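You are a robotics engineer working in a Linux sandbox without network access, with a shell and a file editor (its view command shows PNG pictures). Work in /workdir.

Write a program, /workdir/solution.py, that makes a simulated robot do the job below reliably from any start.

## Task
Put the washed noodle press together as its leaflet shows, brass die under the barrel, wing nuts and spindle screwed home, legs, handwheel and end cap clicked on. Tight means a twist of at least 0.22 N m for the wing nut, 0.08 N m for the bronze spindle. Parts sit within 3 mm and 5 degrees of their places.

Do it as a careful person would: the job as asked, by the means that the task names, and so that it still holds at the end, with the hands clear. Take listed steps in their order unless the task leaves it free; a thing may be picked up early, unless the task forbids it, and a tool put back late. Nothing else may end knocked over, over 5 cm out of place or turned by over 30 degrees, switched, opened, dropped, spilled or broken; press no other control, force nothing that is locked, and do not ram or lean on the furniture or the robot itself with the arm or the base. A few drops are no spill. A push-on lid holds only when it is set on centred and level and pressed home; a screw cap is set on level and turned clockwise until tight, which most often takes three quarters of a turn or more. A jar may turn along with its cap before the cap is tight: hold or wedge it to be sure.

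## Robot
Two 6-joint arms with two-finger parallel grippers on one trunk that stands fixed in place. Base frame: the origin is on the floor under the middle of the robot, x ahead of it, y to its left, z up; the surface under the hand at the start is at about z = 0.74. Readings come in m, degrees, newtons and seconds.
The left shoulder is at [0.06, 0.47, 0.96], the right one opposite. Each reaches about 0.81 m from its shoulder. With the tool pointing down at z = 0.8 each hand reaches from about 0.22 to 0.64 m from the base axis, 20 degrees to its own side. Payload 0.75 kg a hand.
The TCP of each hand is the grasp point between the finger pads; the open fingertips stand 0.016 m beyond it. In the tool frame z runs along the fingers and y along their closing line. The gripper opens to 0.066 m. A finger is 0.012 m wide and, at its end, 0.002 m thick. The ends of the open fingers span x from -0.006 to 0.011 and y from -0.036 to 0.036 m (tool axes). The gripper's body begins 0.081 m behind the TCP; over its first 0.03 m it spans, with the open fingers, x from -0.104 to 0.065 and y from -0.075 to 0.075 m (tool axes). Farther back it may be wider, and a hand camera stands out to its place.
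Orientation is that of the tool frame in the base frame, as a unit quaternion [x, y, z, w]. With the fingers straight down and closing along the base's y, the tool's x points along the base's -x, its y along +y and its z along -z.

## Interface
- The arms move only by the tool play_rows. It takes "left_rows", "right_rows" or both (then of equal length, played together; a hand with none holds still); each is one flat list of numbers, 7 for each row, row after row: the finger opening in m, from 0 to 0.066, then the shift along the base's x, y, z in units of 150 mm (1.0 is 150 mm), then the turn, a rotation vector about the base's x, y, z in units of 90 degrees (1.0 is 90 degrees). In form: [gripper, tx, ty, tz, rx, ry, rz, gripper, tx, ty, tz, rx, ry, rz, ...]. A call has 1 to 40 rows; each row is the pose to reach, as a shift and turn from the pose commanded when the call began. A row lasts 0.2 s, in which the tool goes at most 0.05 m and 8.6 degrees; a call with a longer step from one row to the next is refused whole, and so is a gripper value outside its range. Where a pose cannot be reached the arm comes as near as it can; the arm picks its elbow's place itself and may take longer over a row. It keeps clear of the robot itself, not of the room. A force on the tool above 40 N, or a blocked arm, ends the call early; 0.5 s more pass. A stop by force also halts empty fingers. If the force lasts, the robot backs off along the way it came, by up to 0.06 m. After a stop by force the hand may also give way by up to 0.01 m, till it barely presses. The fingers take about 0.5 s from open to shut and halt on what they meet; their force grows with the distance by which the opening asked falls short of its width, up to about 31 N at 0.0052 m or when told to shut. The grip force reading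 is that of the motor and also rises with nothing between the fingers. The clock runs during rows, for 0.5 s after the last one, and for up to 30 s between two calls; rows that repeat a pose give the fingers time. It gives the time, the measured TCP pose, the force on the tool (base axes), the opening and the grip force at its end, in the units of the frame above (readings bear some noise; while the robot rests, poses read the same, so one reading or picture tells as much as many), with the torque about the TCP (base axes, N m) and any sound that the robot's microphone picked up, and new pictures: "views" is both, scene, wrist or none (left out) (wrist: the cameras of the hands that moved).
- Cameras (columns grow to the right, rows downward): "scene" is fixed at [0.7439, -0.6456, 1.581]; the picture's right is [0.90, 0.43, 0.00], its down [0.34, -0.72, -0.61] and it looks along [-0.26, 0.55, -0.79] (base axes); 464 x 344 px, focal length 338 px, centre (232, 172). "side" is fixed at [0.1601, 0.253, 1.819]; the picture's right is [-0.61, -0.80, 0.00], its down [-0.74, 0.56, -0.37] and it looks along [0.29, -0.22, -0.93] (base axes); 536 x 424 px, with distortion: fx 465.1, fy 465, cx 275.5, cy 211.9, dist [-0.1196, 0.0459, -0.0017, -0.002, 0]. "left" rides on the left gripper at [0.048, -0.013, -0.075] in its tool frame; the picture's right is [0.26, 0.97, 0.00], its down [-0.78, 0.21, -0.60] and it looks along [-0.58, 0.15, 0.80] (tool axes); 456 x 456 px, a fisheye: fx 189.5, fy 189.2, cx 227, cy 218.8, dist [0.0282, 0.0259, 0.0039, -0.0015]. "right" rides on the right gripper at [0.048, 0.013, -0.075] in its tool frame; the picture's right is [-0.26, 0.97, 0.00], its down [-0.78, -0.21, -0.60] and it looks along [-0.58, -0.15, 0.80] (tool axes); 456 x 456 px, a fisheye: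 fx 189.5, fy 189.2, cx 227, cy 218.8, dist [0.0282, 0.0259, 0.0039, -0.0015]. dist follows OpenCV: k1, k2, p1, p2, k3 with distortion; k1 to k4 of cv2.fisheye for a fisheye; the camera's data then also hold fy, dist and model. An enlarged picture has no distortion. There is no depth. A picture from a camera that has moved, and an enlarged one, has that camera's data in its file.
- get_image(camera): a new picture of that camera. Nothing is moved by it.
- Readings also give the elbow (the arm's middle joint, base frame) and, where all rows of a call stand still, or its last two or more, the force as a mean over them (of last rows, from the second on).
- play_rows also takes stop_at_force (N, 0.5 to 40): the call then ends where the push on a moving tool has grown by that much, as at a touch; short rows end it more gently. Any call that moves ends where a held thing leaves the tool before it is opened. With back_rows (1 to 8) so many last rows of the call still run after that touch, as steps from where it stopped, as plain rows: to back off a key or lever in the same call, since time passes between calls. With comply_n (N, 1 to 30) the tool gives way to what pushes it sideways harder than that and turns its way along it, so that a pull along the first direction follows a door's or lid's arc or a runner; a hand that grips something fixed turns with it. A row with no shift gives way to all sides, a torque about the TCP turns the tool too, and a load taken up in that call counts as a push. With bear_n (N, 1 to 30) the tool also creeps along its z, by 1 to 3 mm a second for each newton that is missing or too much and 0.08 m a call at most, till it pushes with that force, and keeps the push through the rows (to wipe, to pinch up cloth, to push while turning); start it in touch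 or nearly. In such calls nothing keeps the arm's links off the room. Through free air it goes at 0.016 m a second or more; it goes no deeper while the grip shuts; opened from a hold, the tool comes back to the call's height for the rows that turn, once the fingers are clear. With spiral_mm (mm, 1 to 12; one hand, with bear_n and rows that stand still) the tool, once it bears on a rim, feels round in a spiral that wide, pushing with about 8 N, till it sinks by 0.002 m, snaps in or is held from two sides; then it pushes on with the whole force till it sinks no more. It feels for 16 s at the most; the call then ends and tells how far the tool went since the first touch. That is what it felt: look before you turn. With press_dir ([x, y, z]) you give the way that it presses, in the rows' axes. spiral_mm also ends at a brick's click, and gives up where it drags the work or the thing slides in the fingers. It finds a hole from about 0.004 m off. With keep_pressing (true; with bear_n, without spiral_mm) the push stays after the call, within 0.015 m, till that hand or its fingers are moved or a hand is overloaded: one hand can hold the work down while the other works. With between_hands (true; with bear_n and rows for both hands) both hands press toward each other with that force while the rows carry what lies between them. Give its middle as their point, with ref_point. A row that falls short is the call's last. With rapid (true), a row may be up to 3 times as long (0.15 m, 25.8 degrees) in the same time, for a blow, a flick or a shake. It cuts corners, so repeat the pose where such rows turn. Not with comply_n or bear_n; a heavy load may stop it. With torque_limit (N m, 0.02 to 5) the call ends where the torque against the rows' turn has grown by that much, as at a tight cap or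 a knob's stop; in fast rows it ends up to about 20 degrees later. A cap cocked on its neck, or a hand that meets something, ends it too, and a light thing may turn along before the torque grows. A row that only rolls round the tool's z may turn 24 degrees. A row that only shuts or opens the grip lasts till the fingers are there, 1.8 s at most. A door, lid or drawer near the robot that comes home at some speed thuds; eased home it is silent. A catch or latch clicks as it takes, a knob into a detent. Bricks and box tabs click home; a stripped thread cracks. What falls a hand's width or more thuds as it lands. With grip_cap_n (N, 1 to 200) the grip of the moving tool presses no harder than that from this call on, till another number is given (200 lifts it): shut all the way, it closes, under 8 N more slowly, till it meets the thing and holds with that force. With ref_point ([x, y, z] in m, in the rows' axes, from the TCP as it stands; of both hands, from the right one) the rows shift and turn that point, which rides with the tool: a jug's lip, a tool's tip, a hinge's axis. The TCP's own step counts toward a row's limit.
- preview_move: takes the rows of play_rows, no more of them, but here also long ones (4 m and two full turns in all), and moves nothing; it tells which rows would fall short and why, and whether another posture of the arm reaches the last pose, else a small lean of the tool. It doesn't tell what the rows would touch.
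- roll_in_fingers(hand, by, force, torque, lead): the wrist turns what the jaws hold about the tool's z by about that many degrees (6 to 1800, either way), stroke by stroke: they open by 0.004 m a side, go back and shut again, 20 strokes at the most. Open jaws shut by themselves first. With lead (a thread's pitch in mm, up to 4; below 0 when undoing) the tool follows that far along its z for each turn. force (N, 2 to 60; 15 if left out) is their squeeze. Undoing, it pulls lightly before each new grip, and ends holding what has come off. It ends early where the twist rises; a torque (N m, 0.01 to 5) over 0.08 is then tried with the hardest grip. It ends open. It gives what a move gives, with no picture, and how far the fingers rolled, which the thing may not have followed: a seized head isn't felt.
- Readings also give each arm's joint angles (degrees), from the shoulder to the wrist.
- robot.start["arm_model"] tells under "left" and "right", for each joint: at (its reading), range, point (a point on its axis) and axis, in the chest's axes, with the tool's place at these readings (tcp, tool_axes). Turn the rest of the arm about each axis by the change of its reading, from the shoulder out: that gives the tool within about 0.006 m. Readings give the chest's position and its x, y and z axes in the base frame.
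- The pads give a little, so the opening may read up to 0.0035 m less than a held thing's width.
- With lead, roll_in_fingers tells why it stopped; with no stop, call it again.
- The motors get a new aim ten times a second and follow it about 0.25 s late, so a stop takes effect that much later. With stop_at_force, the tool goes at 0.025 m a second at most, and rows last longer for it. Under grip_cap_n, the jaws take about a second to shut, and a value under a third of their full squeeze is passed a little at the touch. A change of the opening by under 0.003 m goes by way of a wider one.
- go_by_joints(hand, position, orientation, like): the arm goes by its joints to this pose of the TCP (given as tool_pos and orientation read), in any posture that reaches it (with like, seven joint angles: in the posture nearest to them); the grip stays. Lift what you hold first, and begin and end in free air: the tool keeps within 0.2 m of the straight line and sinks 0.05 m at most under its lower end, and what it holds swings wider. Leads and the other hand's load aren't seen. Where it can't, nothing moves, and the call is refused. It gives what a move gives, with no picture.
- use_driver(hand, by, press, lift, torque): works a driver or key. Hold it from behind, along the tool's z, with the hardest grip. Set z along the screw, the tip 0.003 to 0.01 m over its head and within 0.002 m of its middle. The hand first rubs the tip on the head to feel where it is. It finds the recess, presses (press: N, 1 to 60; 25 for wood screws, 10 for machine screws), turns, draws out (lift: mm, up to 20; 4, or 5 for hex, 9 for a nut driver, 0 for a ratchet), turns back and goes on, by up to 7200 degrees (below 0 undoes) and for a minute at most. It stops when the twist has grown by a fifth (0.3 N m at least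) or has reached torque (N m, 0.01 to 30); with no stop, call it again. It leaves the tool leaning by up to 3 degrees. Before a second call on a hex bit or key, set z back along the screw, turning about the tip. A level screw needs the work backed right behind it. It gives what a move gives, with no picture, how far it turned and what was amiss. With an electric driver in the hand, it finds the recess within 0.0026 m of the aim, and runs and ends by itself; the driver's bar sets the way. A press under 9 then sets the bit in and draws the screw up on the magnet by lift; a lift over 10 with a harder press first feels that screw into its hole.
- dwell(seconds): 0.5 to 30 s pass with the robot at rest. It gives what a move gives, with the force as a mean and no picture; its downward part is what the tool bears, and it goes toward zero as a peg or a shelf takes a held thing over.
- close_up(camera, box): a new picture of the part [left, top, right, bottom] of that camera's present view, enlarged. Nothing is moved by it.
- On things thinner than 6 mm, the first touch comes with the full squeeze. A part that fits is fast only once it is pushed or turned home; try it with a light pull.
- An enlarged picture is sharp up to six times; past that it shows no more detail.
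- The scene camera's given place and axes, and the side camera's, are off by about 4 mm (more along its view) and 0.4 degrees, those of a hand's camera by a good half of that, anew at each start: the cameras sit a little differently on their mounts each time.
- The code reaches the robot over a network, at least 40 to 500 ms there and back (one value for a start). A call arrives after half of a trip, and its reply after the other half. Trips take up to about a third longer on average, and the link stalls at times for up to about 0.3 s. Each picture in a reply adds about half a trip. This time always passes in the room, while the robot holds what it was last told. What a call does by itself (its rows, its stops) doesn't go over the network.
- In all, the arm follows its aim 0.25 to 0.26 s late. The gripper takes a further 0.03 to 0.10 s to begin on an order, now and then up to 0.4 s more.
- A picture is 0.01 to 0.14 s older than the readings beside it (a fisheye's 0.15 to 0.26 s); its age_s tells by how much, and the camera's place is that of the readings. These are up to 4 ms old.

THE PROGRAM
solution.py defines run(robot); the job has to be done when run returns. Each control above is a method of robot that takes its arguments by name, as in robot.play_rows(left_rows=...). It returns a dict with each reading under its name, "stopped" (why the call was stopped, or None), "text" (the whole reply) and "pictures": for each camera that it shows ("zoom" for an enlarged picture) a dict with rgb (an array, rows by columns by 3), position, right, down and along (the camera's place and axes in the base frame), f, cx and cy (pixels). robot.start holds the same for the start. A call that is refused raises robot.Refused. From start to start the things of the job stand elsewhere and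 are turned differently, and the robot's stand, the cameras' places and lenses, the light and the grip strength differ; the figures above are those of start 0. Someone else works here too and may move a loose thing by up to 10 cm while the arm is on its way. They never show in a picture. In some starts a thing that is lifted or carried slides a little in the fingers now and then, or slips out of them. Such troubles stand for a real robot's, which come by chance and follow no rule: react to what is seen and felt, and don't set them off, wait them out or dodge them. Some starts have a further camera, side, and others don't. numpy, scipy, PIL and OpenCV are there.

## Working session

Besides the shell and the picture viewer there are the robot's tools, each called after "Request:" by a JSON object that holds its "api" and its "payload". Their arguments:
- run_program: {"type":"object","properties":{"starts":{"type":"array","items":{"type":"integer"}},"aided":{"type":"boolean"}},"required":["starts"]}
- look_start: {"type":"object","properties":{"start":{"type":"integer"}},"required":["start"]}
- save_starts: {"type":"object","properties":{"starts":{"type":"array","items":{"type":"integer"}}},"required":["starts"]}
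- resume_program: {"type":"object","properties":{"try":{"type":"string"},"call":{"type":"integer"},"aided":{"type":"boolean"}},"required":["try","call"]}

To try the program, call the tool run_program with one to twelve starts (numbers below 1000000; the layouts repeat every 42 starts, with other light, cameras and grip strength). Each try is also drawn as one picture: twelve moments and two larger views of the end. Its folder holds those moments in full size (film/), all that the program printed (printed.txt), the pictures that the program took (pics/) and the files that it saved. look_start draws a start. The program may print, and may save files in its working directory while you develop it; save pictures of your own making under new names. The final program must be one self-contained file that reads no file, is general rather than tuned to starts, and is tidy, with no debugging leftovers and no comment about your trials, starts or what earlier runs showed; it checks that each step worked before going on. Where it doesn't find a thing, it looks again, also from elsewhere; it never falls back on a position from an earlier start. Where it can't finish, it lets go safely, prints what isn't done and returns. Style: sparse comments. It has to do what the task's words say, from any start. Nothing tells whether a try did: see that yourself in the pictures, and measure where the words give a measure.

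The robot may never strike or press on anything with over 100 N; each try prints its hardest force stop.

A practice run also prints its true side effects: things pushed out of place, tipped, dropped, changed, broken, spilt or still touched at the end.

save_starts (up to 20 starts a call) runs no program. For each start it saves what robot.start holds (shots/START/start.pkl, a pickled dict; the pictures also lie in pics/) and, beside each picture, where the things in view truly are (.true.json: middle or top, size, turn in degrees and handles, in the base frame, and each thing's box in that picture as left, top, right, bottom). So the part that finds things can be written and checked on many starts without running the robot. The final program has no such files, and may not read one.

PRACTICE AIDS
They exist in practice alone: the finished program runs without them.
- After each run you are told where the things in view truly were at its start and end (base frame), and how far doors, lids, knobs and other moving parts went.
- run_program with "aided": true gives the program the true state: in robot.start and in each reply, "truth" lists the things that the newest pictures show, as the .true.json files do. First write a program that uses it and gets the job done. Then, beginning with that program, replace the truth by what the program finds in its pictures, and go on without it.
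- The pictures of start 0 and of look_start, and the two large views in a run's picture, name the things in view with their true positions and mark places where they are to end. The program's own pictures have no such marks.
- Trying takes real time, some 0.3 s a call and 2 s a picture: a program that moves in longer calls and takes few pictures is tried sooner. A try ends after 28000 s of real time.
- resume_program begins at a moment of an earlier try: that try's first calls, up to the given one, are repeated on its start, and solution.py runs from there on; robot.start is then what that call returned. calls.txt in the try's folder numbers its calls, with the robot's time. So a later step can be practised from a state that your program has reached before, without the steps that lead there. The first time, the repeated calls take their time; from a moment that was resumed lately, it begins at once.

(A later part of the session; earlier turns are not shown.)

```bash
cd /workdir; cat src/e_search.py src/f_plan.py
```

```text
# ---------------------------------------------------------------- finding the parts

# Brightness, red against green and blue against green, as logarithms relative to the bench:
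# the dull and the glossy look of each paint, and the spread about them.
PAINTS = {
    "white": ((0.15, 0.22, -0.14), (0.6, 0.25, -0.15), (0.3, 0.12, 0.11)),
    "grey": ((-0.1, 0.17, -0.1), (0.45, 0.24, -0.14), (0.35, 0.1, 0.09)),
    "black": ((-1.3, 0.18, -0.06), (-0.5, 0.2, -0.08), (0.4, 0.14, 0.11)),
    "brass": ((-0.4, 0.38, -0.95), (0.1, 0.28, -0.55), (0.45, 0.17, 0.22)),
    "bronze": ((-0.9, 0.5, -0.55), (0.1, 0.45, -0.65), (0.5, 0.22, 0.3)),
    "orange": ((-0.25, 0.65, -0.6), (0.05, 0.45, -0.47), (0.4, 0.18, 0.16)),
    "green": ((-0.55, -0.22, -0.31), (-0.1, 0.02, -0.16), (0.35, 0.12, 0.08)),
    "blue": ((-0.3, -0.36, 0.36), (0.05, -0.06, 0.14), (0.3, 0.15, 0.09)),
    "red": ((-0.8, 1.5, -0.27), (0.0, 0.58, -0.11), (0.5, 0.25, 0.16)),
    "mirror": ((-0.6, -0.07, 0.05), (-0.1, 0.15, -0.07), (0.4, 0.15, 0.11)),
    "bench": ((-0.6, -0.06, 0.05), (0.2, 0.09, -0.05), (0.2, 0.1, 0.075)),
    "steel": ((-1.0, 0.15, -0.05), (0.4, 0.2, -0.11), (0.4, 0.12, 0.1)),
}


class Kind:
    """A sort of part: its shape, paint, how many there are, and after what turn it looks the same."""

    def __init__(self, name, shape, paint, count=1, period=0.0, rests=0.0):
        self.name, self.shape, self.paint, self.count = name, SHAPES[shape], paint, count
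        self.period, self.rests = period * DEG, BENCH + rests
        low, high = self.shape.low, self.shape.high
        P = np.random.default_rng(0).uniform(low - [0.012, 0.012, 0], high + [0.012, 0.012, 0], (9000, 3))
        d = self.shape.distance(P)
        self.inner, self.outer = P[d < max(d.min() / 2, -2 * MM)][:40], P[(d > 4 * MM) & (d < 10 * MM)][:160]
        self.size = float(max(high[:2]))
        self.large = self.size > 0.06


KINDS = {k.name: k for k in (
    Kind("base", "base", "green", period=360), Kind("table", "table", "grey", period=180),
    Kind("yoke", "yoke", "green", period=180), Kind("handwheel", "wheel", "red"), Kind("dish", "dish", "white"),
    Kind("seal", "seal", "orange", rests=0.01), Kind("lid", "lid", "blue"), Kind("barrel", "barrel", "mirror"),
    Kind("piston", "piston", "white"), Kind("brass die", "die", "brass"), Kind("black die", "die", "black"),
    Kind("white die", "die", "white"), Kind("spindle", "spindle", "bronze"), Kind("holder", "holder", "white", period=90),
    Kind("leg", "leg", "mirror", 4), Kind("end cap", "cap", "black"), Kind("wing nut", "nut", "steel", 2, period=180))}

WORK_AREA = np.array([[0.27, -0.45], [0.75, 0.53]])


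def grid(xs, ys, z):
    return np.stack(np.broadcast_arrays(xs[:, None], ys[None], z), -1)


def bench_colour(view):
    P = grid(np.arange(*WORK_AREA[:, 0], 0.006), np.arange(*WORK_AREA[:, 1], 0.006), BENCH).reshape(-1, 3)
    P = P[view.inside(view.project(P))]
    c = view.colours(P) if len(P) else np.zeros((0, 3))
    c = c[(c[:, 2] > 1.12 * c[:, 0] + 4) & (c[:, 2] > 0.9 * c[:, 1])]
    return np.median(c, 0).astype(np.float32) if len(c) > 20 else None


def tones_of(rgb, bench):
    f = np.log((rgb.astype(np.float32) + 12) / (bench + 12))
    return np.stack([f.mean(-1), f[..., 0] - f[..., 1], f[..., 2] - f[..., 1]], -1)


def paint_match(tones, paint):
    dull, glossy, spread = np.array(PAINTS[paint], np.float32)
    d, run = (tones - dull) / spread, (glossy - dull) / spread
    d -= np.clip(d @ run / (run @ run), 0, 1)[..., None] * run
    return np.exp(-0.5 * np.minimum(np.einsum("...i,...i", d, d), 6) ** 2)


class Sheet:
    """What one camera sees, laid flat on the bench at a pixel to the millimetre."""

    CORNER, SIZE, WAYS = np.array([0.16, -0.58]), (720, 1240), 8

    def __init__(self, views):
        self.eye = views[0].eye.copy()
        self.weight = np.zeros(self.SIZE, np.float32)
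        self.tones = np.zeros(self.SIZE + (3,), np.float16)
        self.lines = np.zeros((self.WAYS,) + self.SIZE, np.int8)
        self.painted = None
        for view in views:
            self.add(view)
        self.bands = np.array([cv2.blur(cv2.dilate(line.astype(np.int16), np.ones((7, 7))), (5, 5)) for line in self.lines], np.int8)

    def add(self, view):
        P = grid(*(self.CORNER[k] + (np.arange(0, self.SIZE[k], 4) + 1.5) * MM for k in (0, 1)), BENCH)
        uv = view.project(P)
        seen, bench = view.inside(uv), bench_colour(view)
        seen[seen] = ~view.hidden(P[seen], [])
        if seen.sum() < 50 or bench is None:
            return
        du, dv = np.gradient(uv, axis=(0, 1))
        sharp = np.sqrt(np.abs(du[..., 0] * dv[..., 1] - du[..., 1] * dv[..., 0])) / 4
        rows, cols = np.nonzero(seen)
        part = np.s_[rows.min():rows.max() + 1, cols.min():cols.max() + 1]
        area = tuple(slice(s.start * 4, s.stop * 4) for s in part)

        def fine(a):
            return cv2.resize(a[part].astype(np.float32), None, fx=4, fy=4)

        weight = fine(np.minimum(sharp, 1 + sharp / 20)) * (fine(seen) > 0.99)
        rgb = cv2.remap(view.rgb, fine(uv), None, cv2.INTER_LINEAR, borderMode=cv2.BORDER_REPLICATE)
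        tones = tones_of(rgb, bench)
        image = cv2.GaussianBlur(tones * np.float32([1, 0.6, 0.6]), (0, 0), 0.7)
        gx, gy = (cv2.Sobel(image, cv2.CV_32F, k, 1 - k, ksize=3, scale=1 / 8) for k in (0, 1))
        xx, xy, yy = ((a * b).sum(-1) for a, b in ((gx, gx), (gx, gy), (gy, gy)))
        total = xx + yy + 1e-9
        level = total / (total + (0.04 * np.clip(weight, 0.4, 1)) ** 2)
        better = weight > self.weight[area]
        for k in range(self.WAYS):
            c, s = np.cos(k * np.pi / self.WAYS), np.sin(k * np.pi / self.WAYS)
            line = (level * ((c * c * yy - 2 * c * s * xy + s * s * xx) / total) ** 4).astype(np.float32)
            line = cv2.dilate(line, np.ones((2, 2))) - cv2.GaussianBlur(line, (0, 0), 5)
            self.lines[k][area][better] = (line[better] * 120).astype(np.int8)
        self.tones[area][better], self.weight[area][better] = tones[better], weight[better]

    def cast(self, P):
        """Where points fall on the sheet, and how far that moves when they do."""
        gain = (self.eye[2] - BENCH) / np.maximum(self.eye[2] - P[..., 2:], 0.01)
        return (self.eye[:2] + (P[..., :2] - self.eye[:2]) * gain - self.CORNER) / MM, gain / MM

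    def cover(self, shape, T):
        """Takes what a known thing hides out of the search."""
        a = np.arange(24) * np.pi / 12
        for at, z0, z1, half, boxy, _ in shape.solids:
            ring = np.c_[np.cos(a), np.sin(a)]
            ring = at + (np.sign(ring + 1e-6) if boxy else ring) * (half + 2.5 * MM)
            P = apply(T, np.vstack([np.c_[ring, 0 * a + z] for z in (z0, z1 + 2 * MM)]))
            cv2.fillConvexPoly(self.weight, cv2.convexHull(np.clip(self.cast(P)[0][:, ::-1], -4e3, 4e3).astype(np.int32)), 0)

    def paint(self, paint):
        if self.painted is None or self.painted[0] != paint:
            half = paint_match(self.tones[::2, ::2].astype(np.float32), paint)
            self.painted = paint, cv2.resize(half, None, fx=2, fy=2)
        return self.painted[1]

    def cells(self, P, moves):
        at, gain = self.cast(P)
        at = (at.astype(np.float32) + 0.5 + gain.astype(np.float32) * moves[:, None].astype(np.float32)).astype(np.int32)
        return np.clip(at[..., 0], 0, self.SIZE[0] - 1) * self.SIZE[1] + np.clip(at[..., 1], 0, self.SIZE[1] - 1)

    def mean(self, values, cells, offset=0):
        w = self.weight.ravel()[cells]
        known = w > 0
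        return (values.ravel()[cells + offset] * known).sum(1) / np.maximum(known.sum(1), 0.6 * cells.shape[1] + 1e-6), w.mean(1)

    def score(self, kind, T, moves, rough=False):
        """How well the part at T, moved by each of moves, agrees with the sheet; and how well that is seen."""
        shape, paint, eye = kind.shape, self.paint(kind.paint), apply(inv(T), self.eye)
        inner, weight = self.mean(paint, self.cells(apply(T, kind.inner), moves))
        beside = ~shape.hides(kind.outer + 0.3 * unit(kind.outer - eye), eye, 3 * MM)
        outer = self.mean(paint, self.cells(apply(T, kind.outer[beside][:30]), moves))[0] if beside.any() else 0
        P, D = thinned(*shape.edges(eye), 150)
        keep = ~shape.hides(P, eye, -0.12 * MM)
        P, D = thinned(apply(T, P[keep]), D[keep] @ T[:3, :3].T, 90 if kind.large else 60)
        run = self.cast(P + D * MM)[0] - self.cast(P)[0]
        way = np.rint(np.arctan2(run[:, 1], run[:, 0]) * self.WAYS / np.pi).astype(int) % self.WAYS
        edges = self.mean(self.bands if rough else self.lines, self.cells(P, moves), way * self.weight.size)[0] / 120
        return edges + 0.5 * inner - (0.35 * outer if kind.paint != "mirror" else 0), weight


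def weighed(scores, weights):
    """The cameras' common verdict; glare in one of them does not outvote a clear view."""
    scores, weights = np.array(scores), np.array(weights) ** 2
    mean = (scores * weights).sum(0) / np.maximum(weights.sum(0), 0.1)
    return np.maximum(mean, (scores * (weights > 0.2)).max(0) - 0.1)


def scan(sheets, kind, area):
    """The places in the area where the part might stand, best first."""
    large = kind.large
    step = 5 * MM if large else 2 * MM
    xs, ys = (np.arange(*area[:, k], step) for k in (0, 1))
    places = grid(xs, ys, 0.0)[..., :2]
    turns = np.arange(0, min(kind.period, np.pi), (6 if large else 30) * DEG) if kind.period else [0.0]
    scores, weights = np.zeros((2, len(sheets), len(turns), len(xs), len(ys)), np.float32)
    for n, sheet in enumerate(sheets):
        span = int(max((0.35 if large else 0.22) * (sheet.eye[2] - BENCH), 0.05) / step)
        for i, j in itertools.product(range(0, len(xs), span), range(0, len(ys), span)):
            tile = places[i:i + span, j:j + span]
            centre = tile.mean((0, 1))
            moves = (tile - centre).reshape(-1, 2)
            cells = sheet.cells(apply(flat(*centre, kind.rests), kind.inner[:10] * [0.3 if large else 1, 0.3 if large else 1, 1]), moves)
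            match, weight = sheet.mean(sheet.paint(kind.paint), cells)
            weights[n, :, i:i + span, j:j + span] = weight.reshape(tile.shape[:2])
            rows, cols = np.nonzero(match.reshape(tile.shape[:2]) > 0.25)
            for k, turn in enumerate(turns if len(rows) else []):
                moves = tile[rows, cols] - centre
                scores[n, k, i + rows, j + cols] = sheet.score(kind, flat(*centre, kind.rests, turn), moves, large)[0]
        for k in range(0 if large else len(turns)):
            scores[n, k] = cv2.dilate(scores[n, k], np.ones((3, 3)))
    total = weighed(scores, weights)
    best, found = cv2.GaussianBlur(total.max(0), (3, 3), 0.6), []
    for _ in range(kind.count + (2 if large else 3)):
        i, j = np.unravel_index(best.argmax(), best.shape)
        if best[i, j] > 0.12:
            found.append(flat(*places[i, j], kind.rests, turns[total[:, i, j].argmax()]))
        best[np.linalg.norm(places - places[i, j], axis=-1) < max(0.012, 0.3 * kind.size)] = 0
    return found


def sharpen(sheets, kind, T):
    """The best pose near T, and its score."""
    large = kind.large
    steps = np.arange(-8, 8.1, 1.33) if large else np.arange(-5, 5.1)
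    moves = grid(steps * MM, steps * MM, 0.0)[..., :2].reshape(-1, 2)
    turns = np.arange(-6, 6.1, 1.5) if large else np.arange(-24, 25, 8) if kind.period else np.zeros(1)
    scores, weights, poses = [], [], []
    for sheet in sheets:
        tries = [sheet.score(kind, spin(T, turn * DEG), moves) for turn in turns]
        k, n = np.unravel_index(np.argmax([score for score, _ in tries]), (len(turns), len(moves)))
        scores.append(tries[k][0][n])
        weights.append(tries[k][1][n])
        poses.append([*moves[n], turns[k] * DEG])
    x, y, turn = np.average(poses, 0, np.array(weights) ** 2 * np.maximum(scores, 0.01) ** 4 + 1e-12)
    return float(weighed(scores, weights)), spin(shifted(T, [x, y, 0]), turn)


def search(sheets, kind, area=WORK_AREA):
    """Scores and poses of the likeliest places of the part, best first."""
    starts = scan(sheets, kind, area)
    if kind.period > np.pi:
        starts = [spin(T, k * np.pi) for T in starts[:3] for k in range(2)]
    return sorted((sharpen(sheets, kind, T) for T in starts), key=lambda found: -found[0])
# ---------------------------------------------------------------- room to move

FAR = 0.03
LEAST_ROOM, LEAST_MARGIN = 3 * MM, 3 * MM
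CLUTTER_HEIGHT = 0.05


class Thing:
    def __init__(self, kind, pose, shape=None):
        self.kind, self.pose, self.shape = kind, pose, shape or kind.shape
        self.name = kind.name if kind else ""
        self.fitted, self.quality = False, 0.0

    @property
    def body(self):
        return self.shape, self.pose


class Scene:
    """The known things, and a map of where anything else stands."""

    def __init__(self):
        self.things = []
        self.apart = np.full(Sheet.SIZE, 1.0, np.float32)
        self.height = np.full(Sheet.SIZE, CLUTTER_HEIGHT, np.float32)
        self.bare = np.zeros(Sheet.SIZE, np.float32)

    def named(self, name):
        return [t for t in self.things if t.name == name]

    def covers(self, but=None):
        return [(t.shape, t.pose, -0.12 * MM) for t in self.things if t is not but]

    def map_clutter(self, sheets):
        seen = np.any([s.weight > 0 for s in sheets], 0)
        bench = np.any([(s.weight > 0) & (paint_match(s.tones.astype(np.float32), "bench") > 0.4) for s in sheets], 0)
        x, y, _ = np.moveaxis(grid(*(Sheet.CORNER[k] + np.arange(Sheet.SIZE[k]) * MM for k in (0, 1)), 0.0), -1, 0)
        own = np.zeros(Sheet.SIZE, bool)
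        for thing in self.things:
            near = np.hypot(x - thing.pose[0, 3], y - thing.pose[1, 3]) < thing.shape.radius + FAR
            P = apply(inv(thing.pose), np.c_[x[near], y[near], 0 * x[near] + thing.pose[2, 3] + 4 * MM])
            own[near] |= thing.shape.distance(P) < 0.016
        odd = cv2.morphologyEx((seen & ~bench & ~own).astype(np.uint8), cv2.MORPH_OPEN, np.ones((5, 5)))
        self.bare = cv2.distanceTransform(((seen | own) & (odd == 0)).astype(np.uint8), cv2.DIST_L2, 3) * MM
        odd = cv2.morphologyEx(odd * (x > WORK_AREA[0, 0] + 0.01), cv2.MORPH_CLOSE, np.ones((13, 13)))
        depth = cv2.distanceTransform(odd, cv2.DIST_L2, 3) * MM
        odd[(y < -0.3) & (x < 0.66) & (depth < 0.025)] = 0
        self.apart = cv2.distanceTransform(1 - odd, cv2.DIST_L2, 3) * MM
        self.height = np.clip(1.8 * depth * ((x > 0.62) & (np.abs(y) < 0.33)), CLUTTER_HEIGHT, 0.25)

    def lookup(self, table, P):
        at = np.clip(((P[..., :2] - Sheet.CORNER) / MM).astype(int), 0, np.array(Sheet.SIZE) - 1)
        return table[at[..., 0], at[..., 1]]

    def distances(self, P, target=None, bonus=0.0):
        """How far points lie from everything, up to FAR; from the middle of the target, bonus is added."""
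        z = P[:, 2] - BENCH
        d = np.minimum(z, FAR)
        d = np.minimum(d, np.maximum(P[:, 0] - 0.19, z - 0.11))
        low = np.nonzero((z < CLUTTER_HEIGHT + FAR) | (P[:, 0] > 0.62))[0]
        above = z[low] - self.lookup(self.height, P[low])
        d[low] = np.minimum(d[low], np.hypot(self.lookup(self.apart, P[low]), np.maximum(above, 0)))
        x, y = P[:, 0].copy(), P[:, 1].copy()
        for thing in self.things:
            centre, span = apply(thing.pose, thing.shape.middle), np.abs(thing.pose[:3, :3]) @ (thing.shape.high - thing.shape.middle) + FAR
            near = np.nonzero((z < centre[2] + span[2] - BENCH) & (np.abs(x - centre[0]) < span[0]) & (np.abs(y - centre[1]) < span[1]))[0]
            if len(near):
                local = apply(inv(thing.pose), P[near])
                spared = bonus[near % len(bonus)] * (np.hypot(*local[:, :2].T) < 0.043) if thing is target else 0
                d[near] = np.minimum(d[near], thing.shape.distance(local) + spared)
        return d

    def room(self, arm, poses, width, load=None, target=None, close=True):
        """The least room round the hand, forearm and load (shape, pose in the hand) at each tool pose."""
        poses = np.asarray(poses).reshape(-1, 4, 4)
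        if len(poses) > 100:
            return np.concatenate([self.room(arm, part, width, load, target, close) for part in np.array_split(poses, len(poses) // 50)])
        P, allowed, pads = hand_skin(arm.hand, width)
        if load:
            P = np.vstack([P, apply(load[1], load[0].hull)])
        P = np.concatenate([P @ np.swapaxes(poses[:, :3, :3], 1, 2) + poses[:, None, :3, 3], arm.forearm(poses)], 1)
        allowed, bonus = (np.pad(a * close, (0, P.shape[1] - len(a))) for a in (allowed, pads * 7 * MM))
        d = self.distances(P.reshape(-1, 3), target, bonus).reshape(P.shape[:2])
        return np.where(d > -0.7 * MM, d + allowed, d).min(1, initial=FAR)


def route(scene, arm, goal, width, load=None):
    """Joint angles, one set to a row, that take the arm clear of everything to the true pose goal."""
    start = arm.true_of(arm.read)
    poses = [start, goal]
    for end in (start, goal):
        inward = unit((arm.shoulder - end[:3, 3]) * [1, 1, 0])
        backward = unit(-end[:3, 2] * [1, 1, 0] + 0.05 * inward)
        moves = [UP * up + inward * back for up, back in ((0.04, 0), (0.1, 0), (0.07, 0.05), (0.16, 0.04), (0.1, 0.13), (0.22, 0.13))]
        moves += [-0.05 * end[:3, 2], -0.11 * end[:3, 2], 0.06 * backward + 0.015 * UP, 0.11 * backward + 0.04 * UP]
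        poses += [shifted(end, d) for d in moves]
        poses += [frame(arm.shoulder - inward * out + UP * up, tool_turn(np.arctan2(-inward[1], -inward[0]), 25 * DEG))
                  for out, up in ((0.4, 0.05), (0.42, 0.16))]
    poses = np.array(poses)
    poses = poses[(arm.margin(poses) > 0) | (np.arange(len(poses)) < 2)]
    nodes = arm.true_joints(poses)
    nodes[0], nodes[1] = arm.angles, arm.joints(arm.read_of(goal))
    ends = scene.room(arm, poses[:2], width, load, close=False)
    offsets = [gap(arm.rough_pose(nodes[k]), poses[k]) for k in (0, 1)]
    scale = np.array([0.55, 0.55, 0.4, 0.2, 0.22, 0.17])

    def length(a, b):
        return norm((nodes[a] - nodes[b]) * scale)

    def leg(a, b):
        count = int(length(a, b) / 0.012) + 2
        qs = nodes[a] + np.linspace(0, 1, count)[:, None] * (nodes[b] - nodes[a])
        away = np.linalg.norm((qs[:, None] - nodes[:2]) * scale, axis=-1)
        tools = arm.rough_pose(qs)
        tools[:, :3, 3] += np.exp(-away / 0.08) @ np.array(offsets)[:, :3]
        room = scene.room(arm, tools, width, load, close=False)
        needed = np.minimum(0.026, (np.minimum(ends, 0.012) - 2.5 * MM + 0.16 * np.maximum(away - 0.04, 0)).min(1))
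        return qs, room, float((room - needed).min())

    for slack in (0, 4 * MM, 9 * MM):
        queue, done = [(length(0, 1), 0.0, [0], [])], set()
        while queue:
            _, cost, path, legs = heapq.heappop(queue)
            if path[-1] in done:
                continue
            if len(path) > 1:
                qs, room, spare = leg(*path[-2:])
                if spare < -slack:
                    continue
                legs = legs + [(qs, room)]
            if path[-1] == 1:
                return paced(legs, scale)
            done.add(path[-1])
            for n in set(range(len(nodes))) - done:
                total = cost + length(path[-1], n) + 0.02
                heapq.heappush(queue, (total + length(n, 1), total, path + [n], legs))
    raise Setback(f"the {arm.hand} arm has no clear way")


def paced(legs, scale):
    """Rows along the legs: slow where room is short, at corners and at both ends."""
    rows = []
    for qs, room in legs:
        total = norm((qs[-1] - qs[0]) * scale) + 1e-6
        room = cv2.erode(room.astype(np.float32), np.ones((5, 1))).ravel()
        gone = 0.0
        while gone < total:
            pace = np.interp(np.interp(gone / total, np.linspace(0, 1, len(room)), room), [0.008, FAR], [0.007, 0.034])
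            gone = min(total, gone + min(pace, 0.008 + 0.7 * gone, 0.003 + 0.45 * (total - gone)))
            rows.append(qs[0] + (qs[-1] - qs[0]) * gone / total)
    return rows


# ---------------------------------------------------------------- grasps

class Grasp:
    """The tool's pose in a part's frame, the part's width there, and the squeeze."""

    def __init__(self, pose, width, force, cost, play=22):
        self.pose, self.width, self.force, self.cost = pose, width * MM, force, cost
        self.opening = min(OPEN, self.width + play * MM)
        self.release = min(OPEN, self.width + 10 * MM)


# Height of the lowest fingertip corner, depth of the part's axis on the pads, width (all mm) and squeeze (N).
PINCHES = {"leg": (32, 2, 22, 200), "table": (9.5, 10, 50.3, 200), "seal": (0, 11, 58.7, 9), "barrel": (40, 3, 58.3, 200),
           "piston": (60, 8, 18, 200), "lid": (7.5, 9, 58.3, 200), "yoke": (2, 8, 36, 200), "wing nut": (1.5, 10, 18, 200),
           "spindle": (33, 8, 29.7, 200), "handwheel": (10.7, 10, 27.9, 200), "end cap": (2, 9, 22, 200),
           "brass die": (10.5, 10, 44, 200), "black die": (6, 9, 44, 200), "white die": (6, 9, 44, 200)}


def pinch(tip, depth, tilt, azimuth=0.0, x=0.0):
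    R = tool_turn(azimuth, tilt)
    z = tip + (16 - depth) * np.cos(tilt) + 4.5 * abs(np.sin(tilt))
    return frame((np.array([x, 0, z]) - R @ [2.5, 0, depth]) * MM, R)


def grasps_for(name):
    grasps = []
    for tilt in np.arange(-20, 66, 5) * DEG:
        cost = ((tilt - 22 * DEG) / (25 * DEG)) ** 2
        if name == "dish":
            for side in (-1, 1):
                wall = frame((0, side * 35.5 * MM, 13 * MM), about(0, -side * 19 * DEG))
                grasps.append(Grasp(wall @ pinch(0, 9, tilt), 3, 200, cost, 17))
            continue
        tip, depth, width, force = PINCHES[name]
        if name == "table":
            grasps += [Grasp(pinch(tip, depth, tilt, a * DEG), width, force, cost) for a in range(0, 180, 10)]
        elif name == "yoke":
            grasps += [Grasp(pinch(tip, depth, tilt, 0, x), width, force, cost + (x / 12) ** 2, 30) for x in (0, -12, -24)]
        else:
            grasps.append(Grasp(pinch(tip, depth, tilt), width, force, cost))
            if name == "barrel":
                grasps.append(Grasp(pinch(52, 8, tilt), width, force, cost + 0.5))
            if name == "wing nut":
                grasps.append(Grasp(pinch(4, 9, tilt, np.pi / 2), 37.6, 15, cost + 1.5, 18))
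    return grasps


def turns_of(scene, period, target):
    """The turns of a part that a grasp may go by, with their costs. A yoke gripped askew swings flat to the pads."""
    turns = np.arange(0, 2 * np.pi - 1e-6, period or 10 * DEG)
    skew = [0.0]
    if target and target.name == "yoke" and not target.fitted:
        for side in (-1, 1):
            for angle in side * DEG * np.array([10, 20, 30]):
                if not fits(scene, target, spin(target.pose, angle), 5 * MM):
                    break
                skew.append(angle)
    return (turns[:, None] + skew).ravel(), np.tile((np.array(skew) / (9 * DEG)) ** 2, len(turns))


def rate(scene, arm, grasps, place, period, target=None, rise=0.0):
    """For each grasp the least cost of working at the part's pose place, and the part's pose turned to suit."""
    turns, extra = turns_of(scene, period, target)
    turned = place @ np.array([flat(0, 0, 0, a) for a in turns])
    tools = turned[None] @ np.array([g.pose for g in grasps])[:, None]
    raised = tools.copy()
    raised[..., 2, 3] += rise
    margin = np.minimum(arm.margin(tools), arm.margin(raised))
    q = arm.true_joints(tools)
    costs = (np.maximum(0.045 - margin, 0) / 0.02) ** 2 + (q[..., 3] / 1.1) ** 2 + (q[..., 5] / 2.0) ** 2 + 0.03 / np.maximum(margin, 1e-4) + extra
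    costs[margin < LEAST_MARGIN] = np.inf
    widths = np.array([g.opening if target else g.release for g in grasps])
    for width in set(widths):
        test = np.isfinite(costs) & (widths == width)[:, None]
        if test.any():
            room = np.minimum(scene.room(arm, tools[test], width, target=target), scene.room(arm, (tools[test] + raised[test]) / 2, width, target=target))
            costs[test] += np.where(room < LEAST_ROOM, np.inf, (np.maximum(0.016 - room, 0) / 0.005) ** 2 + 0.01 / np.maximum(room - 2 * MM, 1e-4))
    return costs.min(1), turned[costs.argmin(1)]


def standoff(scene, arm, aim, width, target):
    """The shift from a grasp to a pose in free air along a straight way, and the least room on that way."""
    back, lengths, choices = -aim[:3, 2], np.arange(0.005, 0.16, 0.005), []
    for k, way in enumerate(unit([UP, UP + back, back, back * [1, 1, 0] + 0.4 * UP])):
        poses = np.array([shifted(aim, way * d) for d in lengths])
        tight = np.minimum.accumulate(scene.room(arm, poses, width, target=target))
        loose = scene.room(arm, poses, width, close=False)
        merit = 2 * np.minimum(tight, 0.011) + np.minimum(loose, 0.015) - 0.05 * lengths - 0.0004 * k
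        barred = (lengths < 0.03) | (arm.margin(poses) < 0)
        best = (merit - barred).argmax()
        choices.append((merit[best] - barred[best], way * lengths[best], min(tight[best], loose[best]) - barred[best]))
    return max(choices, key=lambda c: c[0])[1:]


class Plan:
    """One arm takes a part, turned as source, with a grasp and sets it down at goal."""

    def __init__(self, cost, arm, grasp, source, goal):
        self.cost, self.arm, self.grasp, self.source, self.goal = cost, arm, grasp, source, goal
        self.resting = False


def best_plan(scene, arms, grasps, thing, takes, puts):
    """The cheapest plan in which the open hand also has a way to the thing and away from it."""
    plans = [Plan(cost, arm, grasp, source, goal) for arm, (take, sources), (put, goals) in zip(arms, takes, puts)
             for cost, grasp, source, goal in zip(take + put + [g.cost for g in grasps], grasps, sources, goals)]
    plans.sort(key=lambda p: p.cost)
    best = Plan(np.inf, None, None, None, None)
    for plan in plans[:12]:
        if plan.cost >= best.cost:
            break
        for there, turned, width in ((thing, plan.source, plan.grasp.opening), (Thing(thing.kind, plan.goal), plan.goal, plan.grasp.release)):
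            scene.things.append(there)
            room = standoff(scene, plan.arm, turned @ plan.grasp.pose, width, there)[1]
            scene.things.remove(there)
            plan.cost += np.inf if room < 2 * MM else (max(0.007 - room, 0) / 0.002) ** 2
        best = min(best, plan, key=lambda p: p.cost)
    return best


def rests_for(scene, thing):
    """Free places on the bench that both arms reach, roomiest first."""
    P = grid(np.arange(0.3, 0.62, 0.01), np.arange(-0.3, 0.4, 0.01), BENCH).reshape(-1, 3)
    room = scene.lookup(scene.bare, P)
    for other in scene.things:
        for z in (4 * MM, 12 * MM):
            room = np.minimum(room, other.shape.distance(apply(inv(other.pose), P + UP * z)))
    room = room - min(thing.shape.high[:2])
    merit, places = np.minimum(room, 0.06) - 0.15 * np.hypot(P[:, 0] - 0.33, P[:, 1]), []
    merit[room < 0.011] = -np.inf
    while len(places) < (6 if thing.kind.large else 10) and np.isfinite(merit.max()):
        places.append(P[merit.argmax()])
        merit[np.linalg.norm(P - places[-1], axis=1) < 0.04] = -np.inf
    rests = [flat(*p, a) for p in places for a in (np.arange(0, np.pi, 20 * DEG) if thing.kind.period else [0])]
    return [T for T in rests if not thing.kind.large or fits(scene, thing, T, 0.011)]


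def fits(scene, thing, T, room):
    """Whether the thing would stand free on the bench at T."""
    foot = apply(T, thing.shape.hull[thing.shape.hull[:, 2] < 0.02] * [1, 1, 0] + UP * 6 * MM)
    lows = [other.shape.distance(apply(inv(other.pose), foot)).min() for other in scene.things if other is not thing]
    return min(lows) > room and scene.lookup(scene.bare, foot).min() > room - 3 * MM


def plan_move(scene, arms, thing, goal, rise, goal_period=None):
    """The plan that takes the thing to its goal; or, where that is much better, first to a rest on the bench."""
    grasps, period = grasps_for(thing.name), thing.kind.period
    takes = [rate(scene, arm, grasps, thing.pose, period, thing, 0.03) for arm in arms]
    scene.things.remove(thing)
    try:
        puts = [rate(scene, arm, grasps, goal, period if goal_period is None else goal_period, None, rise) for arm in arms]
        plan = best_plan(scene, arms, grasps, thing, takes, puts)
        floor = min(take.min() for take, _ in takes) + min((put + [g.cost for g in grasps]).min() for put, _ in puts)
        detour = 9.0
        for rest in rests_for(scene, thing) if plan.cost > floor + detour else []:
            stand_in = Thing(thing.kind, rest)
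            scene.things.append(stand_in)
            there = [rate(scene, arm, grasps, rest, period, stand_in, 0.03) for arm in arms]
            scene.things.remove(stand_in)
            if min((a + b).min() for (a, _), (b, _) in zip(takes, there)) + min((a + b).min() for (a, _), (b, _) in zip(there, puts)) + detour - 3 > plan.cost:
                continue
            first, second = best_plan(scene, arms, grasps, thing, takes, there), best_plan(scene, arms, grasps, stand_in, there, puts)
            first.cost += second.cost + detour - 3
            first.resting = True
            plan = min(plan, first, key=lambda p: p.cost)
    finally:
        scene.things.append(thing)
    if not np.isfinite(plan.cost):
        raise Setback(f"no hand can take the {thing.name} to its place")
    return plan
```

```bash
cd /workdir; cat src/g_work.py
```

```text
# ---------------------------------------------------------------- looking and handling

SURE, PASSABLE = 0.7, 0.6
HOVER = 9 * MM


class Gone(Setback):
    """A thing is not where it was."""


def root(cov):
    return np.linalg.cholesky(cov + np.diag([0.1 * MM] * 3 + [0.02 * DEG] * 3) ** 2)


def moved_pivot(spread, old, new):
    """Errors given as shift and turn about one point, as they look about another."""
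    return np.vstack([spread[:3] - skews(new - old) @ spread[3:], spread[3:]])


def aligned(T, like, period):
    """T turned about its own axis, by what leaves it looking the same, to be nearest to like."""
    turn = yaw_of(inv(T) @ like)
    return spin(T, turn - wrap(turn, period) if period else turn)


class Seat:
    """Where a part goes: its pose, the heights above it where it meets an opening, and what takes it up."""

    def __init__(self, pose, entries=(), host=None, click=False, clear=0.0, force=0):
        self.pose, self.entries, self.host, self.click = pose, [e * MM for e in entries], host, click
        self.force = 24 if click else force
        self.clear = max([clear * MM] + self.entries)


class Workplace:
    """The two arms, the cameras and what is known of the bench."""

    def __init__(self, robot):
        self.link, self.scene = Link(robot), Scene()
        self.arms = [Arm(self.link, hand) for hand in HANDS]
        self.fixed = {name: View(picture) for name, picture in robot.start["pictures"].items() if name not in HANDS}
        self.parks = {arm.hand: self.best_park(arm) for arm in self.arms}
        self.active, self.base = list(self.arms), None

    # ---- moving

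    def best_park(self, arm):
        side = 1 if arm.hand == "left" else -1
        P = grid(np.arange(0.28, 0.72, 0.02), np.arange(-0.44, 0.5, 0.02), BENCH + 0.02).reshape(-1, 3)

        def hides(T):
            bodies = arm_bodies(arm.shoulder, arm.joints(T))
            return sum((2 if name == "scene" else 1) * (view.hidden(P, bodies) & view.inside(view.project(P))).sum() for name, view in self.fixed.items())

        parks = [frame(arm.shoulder + [0.24 * np.cos(a), 0.24 * np.sin(a), 0.1], tool_turn(a, 0)) for a in side * DEG * np.array([-20, 10, 55, -50, -80])]
        return min(parks, key=hides)

    def travel(self, arm, goal):
        for other in self.active:
            if other is not arm:
                self.park(other)
        self.active = [arm]
        load = (arm.held.shape, arm.held.pose) if arm.held else None
        arm.follow(route(self.scene, arm, goal, max(arm.opening, arm.width), load), learn=False)

    def park(self, arm):
        if arm in self.active:
            arm.follow(route(self.scene, arm, arm.true_of(self.parks[arm.hand]), arm.width), learn=False)
            self.active = [a for a in self.active if a is not arm]

    # ---- finding

    def tiles(self, name):
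        """Enlarged pictures of the whole bench from a fixed camera."""
        lens = self.fixed[name]
        P = np.concatenate([grid(np.linspace(*WORK_AREA[:, 0], 20), np.linspace(*WORK_AREA[:, 1], 40), z) for z in (BENCH, BENCH + 0.06)])
        uv = lens.project(P.reshape(-1, 3))
        uv = uv[lens.inside(uv, 0)]
        size, views = lens.size / 2.6, []
        if len(uv) < 50:
            return views
        low, high = uv.min(0), np.maximum(uv.max(0), uv.min(0) + size)
        counts = np.ceil((high - low) / (size - 6)).astype(int)
        for corner in itertools.product(*(np.linspace(low[k], high[k] - size[k], counts[k]) for k in (0, 1))):
            box = np.r_[corner, corner + size]
            if np.all((uv > box[:2]) & (uv < box[2:]), 1).sum() > 12:
                box = np.clip(box, 0, np.tile(lens.size, 2)).astype(int).tolist()
                views.append(View(self.link.call("close_up", camera=name, box=box)["pictures"]["zoom"]))
        for view in views:
            view.pose = lens.pose @ inv(lens.given) @ view.given
            view.blockers = [b for arm in self.arms for b in arm_bodies(arm.shoulder, arm.angles)]
        return views

    def fixed_views(self):
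        for arm in self.arms:
            self.park(arm)
        return {name: views for name in self.fixed for views in [self.tiles(name)] if views}

    def find_base(self, groups):
        fits = []
        for views in groups.values():
            for score, T in search([Sheet(views)], KINDS["base"])[:1]:
                fit = fit_body(views, SHAPES["base"], T, spread_of([4, 4, 0], [0, 0, 2]))
                DEV.note("base", score, fit.quality, fit.count)  # dev
                if score > PASSABLE and fit.quality > 0.45:
                    fits.append(fit)
        if not fits:
            return False
        best = max(fits, key=lambda f: f.quality * f.count).pose
        agreeing = [gap(best, f.pose) for f in fits if abs(gap(best, f.pose)[5]) < 3 * DEG]
        self.base = Thing(KINDS["base"], nudged(best, np.mean(agreeing, 0)))
        self.base.fitted = True
        for name, views in groups.items():
            before = views[0].pose.copy()
            fit = fit_camera(views, [self.base.body], before, spread_of(6, 0.45))
            self.fixed[name].pose = fit.pose @ inv(before) @ self.fixed[name].pose
        return True

    def claim(self, sheets, thing):
        self.scene.things.append(thing)
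        for sheet in sheets:
            sheet.cover(*thing.body)

    def find_all(self, groups, least):
        """Searches the pictures for every part; tells the names of those not found."""
        sheets, missing = [Sheet(views) for views in groups], []
        self.scene.things = []
        self.claim(sheets, self.base)
        for kind in list(KINDS.values())[1:]:
            found = []
            for score, T in search(sheets, kind):
                if score > least and len(found) < kind.count and self.vacant(kind, T):
                    DEV.note("found", kind.name, score, T[:2, 3], yaw_of(T) / DEG, quiet=True)  # dev
                    found.append(Thing(kind, T))
                    self.claim(sheets, found[-1])
                    if kind.name == "seal":
                        self.claim(sheets, Thing(None, flat(*T[:2, 3], BENCH), SHAPES["stand"]))
            missing += [kind.name] * (kind.count - len(found)) * (kind.name != "holder")
        self.scene.map_clutter(sheets)
        return missing

    def vacant(self, kind, T):
        P = apply(T, kind.inner)
        return all(t.shape.distance(apply(inv(t.pose), P)).min() > -1 * MM for t in self.scene.things)

    def locate(self, arm, views, tool, things):
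        """The true pose of the hand, from known things in its pictures."""
        q = arm.angles
        spread = 1.3 * root(arm.misreading.predict(q)[1] + np.diag([0.6 * MM] * 3 + [0.2 * DEG] * 3) ** 2)
        rest = [(t.shape, t.pose, 2 * MM) for t in self.scene.things if t not in things]
        fit = fit_camera(views, [t.body for t in things], tool, spread, rest)
        DEV.note("locate", fit.quality, fit.count, gap(tool, fit.pose) / UNITS)  # dev
        if fit.quality < 0.4 or fit.count < 50:
            return None
        loose = 0.0 if all(t.fitted for t in things) else 1.5 * MM
        arm.misreading.add(q, gap(arm.read, fit.pose), fit.cov + np.diag([loose, loose, loose, 0, 0, 0]) ** 2)
        return fit.pose

    def overlook(self, arm, centre, height, tilt, swing=0.0, sharp=False):
        """Looks down on a part of the bench; gives the pictures once the hand's pose in them is known."""
        out = unit((centre - arm.shoulder) * [1, 1, 0])
        T = frame(centre * [1, 1, 0] + UP * (BENCH + height), tool_turn(np.arctan2(out[1], out[0]) + swing, tilt))
        while arm.margin(T) < 0.02 and norm(T[:3, 3] - arm.shoulder) > 0.3:
            T = shifted(T, -0.01 * out)
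        while self.scene.room(arm, T, OPEN, close=False)[0] < 0.025 and T[2, 3] < BENCH + 0.36:
            T = shifted(T, 0.015 * UP - 0.008 * out)
        arm.opening = OPEN
        self.travel(arm, T)
        spots = [centre + rot(UP * a) @ out * 0.07 for a in (-2.2, 2.2)] if sharp else []
        views, tool = arm.views(*[(spot, 0.13) for spot in spots], whole=True)
        found = self.locate(arm, views, tool, self.scene.things)
        DEV.show("overlook", views[-1:], [t.body for t in self.scene.things])  # dev
        return views if found is not None else None

    def survey(self):
        for arm in self.arms:
            arm.resync()
        groups = self.fixed_views()
        if not self.find_base(groups):
            raise Setback("the press base is not to be seen")
        groups = list(groups.values())
        missing = self.find_all(groups, SURE)
        DEV.note("missing", missing)  # dev
        axis = self.base.pose[:3, 3]
        for arm in self.arms:
            side = 1 if arm.hand == "left" else -1
            for centre, height, tilt, swing in ((axis + [-0.08, side * 0.08, 0], 0.22, 12, 0), (axis + [-0.07, side * 0.07, 0], 0.18, 32, 25 * side),
                                                (np.array([0.42, side * 0.24, BENCH]), 0.2, 12, -25 * side)):
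                self.overlook(arm, centre, height, tilt * DEG, swing * DEG)
        for spots in (((0.4, 0.36), (0.62, 0.3), (0.42, 0.1), (0.42, -0.1), (0.62, -0.28), (0.4, -0.34)), ((0.5, -0.4), (0.5, -0.15), (0.5, 0.15), (0.5, 0.43))):
            if missing:
                looks = [self.overlook(self.arms[y < 0], np.array([x, y, BENCH]), 0.22, 0.0, sharp=True) for x, y in spots]
                groups += [views for views in looks if views]
                missing = self.find_all(groups, SURE)
        if missing:
            missing = self.find_all(groups, PASSABLE)
        if missing:
            raise Setback("not found: " + ", ".join(missing))

    def painted(self, views, thing, T):
        """How well the colour at T suits the thing."""
        view = views[0]
        P = apply(T, thing.kind.inner)
        P = P[view.inside(view.project(P)) & ~view.hidden(P, self.scene.covers(thing))]
        bench = bench_colour(view)
        return float(paint_match(tones_of(view.colours(P), bench), thing.kind.paint).mean()) if len(P) > 5 and bench is not None else 0.5

    def sight(self, arm, thing, doubt):
        """Where a thing on the bench seems to stand from the hand's believed pose."""
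        centre = apply(thing.pose, thing.shape.middle)
        views, tool = arm.views((centre, thing.shape.radius + 0.022))
        own = spread_of([doubt, doubt, 0.3], [0, 0, doubt * 0.03 / thing.kind.size * bool(thing.kind.period)])
        hand = moved_pivot(1.2 * root(arm.misreading.predict(arm.angles)[1]), tool[:3, 3], centre)
        fit = fit_body(views, thing.shape, thing.pose, root(own @ own.T + hand @ hand.T), self.scene.covers(thing), most=70)
        paint = self.painted(views, thing, fit.pose)
        DEV.note("sight", thing.name, fit.quality, fit.count, paint, gap(thing.pose, fit.pose) / UNITS)  # dev
        DEV.show("sight", views, [(thing.shape, fit.pose)])  # dev
        if fit.quality < 0.42:
            raise Gone(f"the {thing.name} is not where it was")
        upright = flat(*fit.pose[:2, 3], thing.pose[2, 3], yaw_of(fit.pose))
        true = upright @ inv(fit.pose) @ tool
        cov = moved_pivot(root(fit.cov + own @ own.T + np.diag([2 * MM, 2 * MM, 0.3 * MM, 0, 0, 3 * DEG]) ** 2), centre, tool[:3, 3])
        arm.misreading.add(arm.angles, gap(arm.read, true), cov @ cov.T)
        thing.pose = upright
        return true

    # ---- taking and setting down

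    def steer(self, arm, tool, aim):
        """The read pose that brings the hand from its true pose now, tool, to aim."""
        return arm.read_of(nudged(aim, gap(tool, arm.true_of(arm.read))))

    def take(self, plan, thing):
        arm, grasp = plan.arm, plan.grasp
        turn = yaw_of(inv(thing.pose) @ plan.source)
        away = standoff(self.scene, arm, plan.source @ grasp.pose, grasp.opening, thing)[0]
        arm.opening = grasp.opening
        self.travel(arm, shifted(plan.source @ grasp.pose, away))
        tool = self.sight(arm, thing, 4)
        aim = spin(thing.pose, turn) @ grasp.pose
        arm.line(self.steer(arm, tool, shifted(aim, 0.85 * away)), self.steer(arm, tool, shifted(aim, 3 * MM * UP)))
        tool = self.sight(arm, thing, 1)
        aim = self.steer(arm, tool, spin(thing.pose, turn) @ grasp.pose)
        arm.line(aim)
        DEV.note("at grasp", gap(aim, arm.read) / UNITS)  # dev
        arm.grip(min(grasp.opening, grasp.width + 5 * MM), 0.0, force=grasp.force)
        DEV.note("width", arm.width / MM, arm.reading("gripper_force"))  # dev
        if not -4.5 * MM < arm.width - grasp.width < 3 * MM:
            raise Setback(f"the fingers missed the {thing.name}")
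        miss = gap(aim, arm.read)
        arm.held = Thing(thing.kind, inv(nudged(grasp.pose, np.r_[plan.source[:3, :3].T @ miss[:3] * [1, 0, 1], 0, 0, 0])))
        arm.held.pose[1, 3] = inv(grasp.pose)[1, 3]
        self.scene.things.remove(thing)
        arm.lift(0.03)
        DEV.note("load", arm.load)  # dev
        views, tool = arm.views((apply(arm.true_of(arm.read) @ arm.held.pose, thing.shape.middle), thing.shape.radius + 0.02))
        self.feel(arm, views, tool, 2.0)

    def feel(self, arm, views, tool, doubt):
        """Measures how the held thing lies in the hand; where it has slid, it is sought farther down."""
        held, covers = arm.held, self.scene.covers()
        turn = np.kron(np.eye(2), tool[:3, :3])

        def fit_from(T, doubt):
            spread = turn @ spread_of([doubt, 0.4 * doubt, doubt], [0.5 * doubt, 1.5 * doubt, 0.5 * doubt])
            spread = moved_pivot(spread, tool[:3, 3], apply(T, held.shape.middle))
            if held.kind.period:
                spread = np.c_[spread, np.r_[0, 0, 0, T[:3, 2]] * doubt * (0.7 if held.kind.large else 3) * DEG]
            return fit_body(views, held.shape, T, spread, covers, most=50)

        T = tool @ held.pose
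        fit = fit_from(T, doubt)
        if fit.quality < max(0.52, held.quality - 0.12):
            slides = np.arange(0, min(held.shape.high[2], 0.036), 7 * MM)
            starts = [nudged(T, np.r_[-slide * T[:3, 2], pitch * DEG * tool[:3, 1]], tool[:3, 3]) for slide in slides for pitch in (0, -9, 9)]
            other = max((fit_from(start, 2.5) for start in starts), key=lambda f: f.quality * min(f.count, 0.7 * fit.count + 1))
            DEV.note("sought", fit.quality, other.quality, other.count, gap(T, other.pose) / UNITS)  # dev
            fit = other if other.quality > fit.quality + 0.07 else fit
        pose = inv(tool) @ (fit.pose if held.kind.period else aligned(fit.pose, T, 0))
        DEV.note("feel", fit.quality, fit.count, gap(held.pose, pose) / UNITS)  # dev
        DEV.show("feel", views, [(held.shape, fit.pose)])  # dev
        if fit.quality < 0.38:
            raise Gone(f"the {held.name} is not in the hand as it should be")
        held.pose, held.quality = pose, fit.quality

    def measure(self, arm, seat, doubt):
        """The hand's true pose by the seat, with the held thing and the seat measured in the same pictures."""
        held = arm.held
        centre = (apply(arm.true_of(arm.read) @ held.pose, held.shape.middle) + seat.pose[:3, 3] + UP * seat.clear) / 2
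        views, tool = arm.views((centre, held.shape.radius + 0.03), whole=True)
        self.feel(arm, views[:1], tool, doubt)
        for view in views:
            view.blockers.append((held.shape, tool @ held.pose, 1 * MM))
        true = self.locate(arm, views, tool, [t for t in self.scene.things if t.fitted or not seat.host])
        if true is None:
            raise Setback("the press can't be made out from here")
        if seat.host:
            host = seat.host
            fit = fit_body(views[:1], host.shape, host.pose, spread_of([0.6, 0.6, 0.3], 0), self.scene.covers(host))
            DEV.note("host", fit.quality, fit.count, gap(host.pose, fit.pose)[:3] / MM)  # dev
            if fit.quality > 0.4:
                true = shifted(true, host.pose[:3, 3] - fit.pose[:3, 3])
        DEV.show("measure", views, [t.body for t in self.scene.things] + [(held.shape, true @ held.pose)])  # dev
        return true

    def seek(self, arm, over, widest):
        """Bears lightly on a rim and feels round the read pose over in a spiral; tells whether the held thing sank."""
        level = arm.read[2, 3]
        over = shifted(over, (level - over[2, 3] - 0.5 * MM) * UP)
        radii = np.sqrt(np.arange(0.6 ** 2, widest ** 2, 0.27))
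        spiral = np.c_[np.cos(6 * radii), np.sin(6 * radii), 0 * radii] * radii[:, None] * MM
        for stretch in np.array_split(spiral, len(spiral) // 5 + 1):
            arm.follow([arm.joints(shifted(over, d)) for d in stretch], learn=False, force=-4 * UP)
            DEV.note("seek", norm(stretch[-1]) / MM, gap(over, arm.read) / UNITS, arm.reading("ft_force"))  # dev
            if arm.read[2, 3] < level - 1.3 * MM:
                return True
        return False

    def rock(self, arm, angle):
        """Bears lightly and turns the held thing to and fro."""
        here, centre = arm.read, (arm.true_of(arm.read) @ arm.held.pose)[:3, 3]
        turns = angle * np.sin(np.arange(1, 13) * np.pi / 6)
        arm.follow([arm.joints(nudged(here, np.r_[-0.5 * MM * UP, a * UP], centre)) for a in turns], learn=False, force=-4 * UP)

    def lower(self, arm, seated, entries):
        """Lowers the hand to a read pose through openings at these heights; tells how far it stays above."""
        def sink(stop):
            arm.line(shifted(seated, stop * UP), pace=3 * MM, learn=False)
            DEV.note("lowered", stop / MM, gap(seated, arm.read) / UNITS)  # dev
            return arm.read[2, 3] - seated[2, 3]

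        for entry in entries:
            stop = max(entry - 6 * MM, -1.5 * MM)
            left = sink(stop)
            if left > entry - min(2.5 * MM, 0.4 * entry):
                if self.seek(arm, seated, 4.3 if entry > 6 * MM else 2.2):
                    seated = shifted(seated, (arm.read - seated)[:3, 3] * [1, 1, 0])
                elif entry > 6 * MM:
                    return left
            if arm.held.kind.large and entry > 0.015:
                for angle in (1, 2, 3):
                    left = sink(entry - 11 * MM)
                    if left > entry - 8 * MM:
                        self.rock(arm, angle * DEG)
                    else:
                        break
                else:
                    return left
        left = sink(-1.5 * MM)
        if left > 4.5 * MM:
            self.rock(arm, 1 * DEG)
            left = sink(-3 * MM)
        return left

    def clicked(self, since):
        """Whether the last that was heard of a catch, after so many sounds, is that it took."""
        return [s for s in self.link.sounds[since:] if s in ("snap", "pop")][-1:] == ["snap"]

    def press(self, arm, since, most):
        """Presses down, harder by steps until a catch takes, and eases off slowly."""
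        q, force = arm.angles, 0.0
        for level in (6, 11, 17, 24):
            if self.clicked(since) or level > most:
                break
            arm.push(q, [-UP * f for f in np.linspace(force, level, 5)[1:]])
            q, force = arm.angles, level
            DEV.note("pressed", force, arm.reading("ft_force"))  # dev
        if force:
            arm.push(q, [-UP * f for f in np.linspace(force, 1.5, int(force / 2) + 2)[1:]])

    def put(self, plan, seat):
        arm, held = plan.arm, plan.arm.held
        since = len(self.link.sounds)
        goal = aligned(seat.pose, plan.goal, held.kind.period)
        high = UP * (seat.clear + HOVER)
        self.travel(arm, shifted(goal, high + 5 * MM * UP) @ inv(held.pose))
        for k in range(4):
            tool = self.measure(arm, seat, 0.7 if k else 1.5)
            aim = goal @ inv(held.pose)
            miss = gap(tool @ held.pose, goal)
            DEV.note("hover", miss / UNITS)  # dev
            if k and norm(miss[:2]) < 2 * MM and norm(miss[3:]) < 2 * DEG:
                break
            arm.line(self.steer(arm, tool, shifted(aim, high)))
        seated = self.steer(arm, tool, aim)
        for k in range(3):
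            arm.line(shifted(seated, UP * (seat.clear + (4 - k) * MM)))
            miss = gap(seated, arm.read)
            DEV.note("above", miss / UNITS)  # dev
            if norm(miss[:2]) < 0.6 * MM:
                break
        inside = self.lower(arm, seated, seat.entries) / MM
        if seat.force:
            self.press(arm, since, seat.force)
            DEV.note("clicked", self.clicked(since), gap(seated, arm.read) / UNITS)  # dev
        DEV.note("inside", inside)  # dev
        tool = self.measure(arm, seat, 1.0)  # dev
        DEV.note("seen at", gap(goal, tool @ held.pose) / UNITS)  # dev
        return goal

    def let_go(self, arm, grasp, pose):
        thing, arm.held, arm.load = arm.held, None, 0.0
        thing.pose = pose
        self.scene.things.append(thing)
        arm.grip(grasp.release)
        away = standoff(self.scene, arm, arm.true_of(arm.read), grasp.release, thing)[0]
        arm.line(shifted(arm.read, away), learn=False)
        return thing

    def inspect(self, arm, thing):
        """How far a fitted thing seems to be from its pose."""
        centre = apply(thing.pose, thing.shape.middle)
        views, tool = arm.views((centre, thing.shape.radius + 0.03), whole=True)
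        self.locate(arm, views, tool, [t for t in self.scene.things if t.fitted and t is not thing])
        fit = fit_body(views[:1], thing.shape, thing.pose, spread_of([1.5, 1.5, 3], [4, 4, 4 * bool(thing.kind.period)]), self.scene.covers(thing))
        DEV.note("inspect", thing.name, fit.quality, fit.count, gap(thing.pose, fit.pose) / UNITS)  # dev
        DEV.show("inspect", views[:1], [(thing.shape, fit.pose)])  # dev
        return fit

    def fit(self, thing, seat):
        """Brings a thing to its seat, by way of the bench if need be."""
        for _ in range(3):
            plan = plan_move(self.scene, self.arms, thing, seat.pose, seat.clear + HOVER)
            DEV.note("PLAN", thing.name, plan.arm.hand, plan.cost, plan.resting, "tilt", 180 - lean_of(plan.grasp.pose) / DEG, plan.goal[:2, 3])  # dev
            self.take(plan, thing)
            thing = self.let_go(plan.arm, plan.grasp, self.put(plan, Seat(plan.goal) if plan.resting else seat))
            if not plan.resting:
                thing.fitted = True
                self.inspect(plan.arm, thing)
                return thing
```

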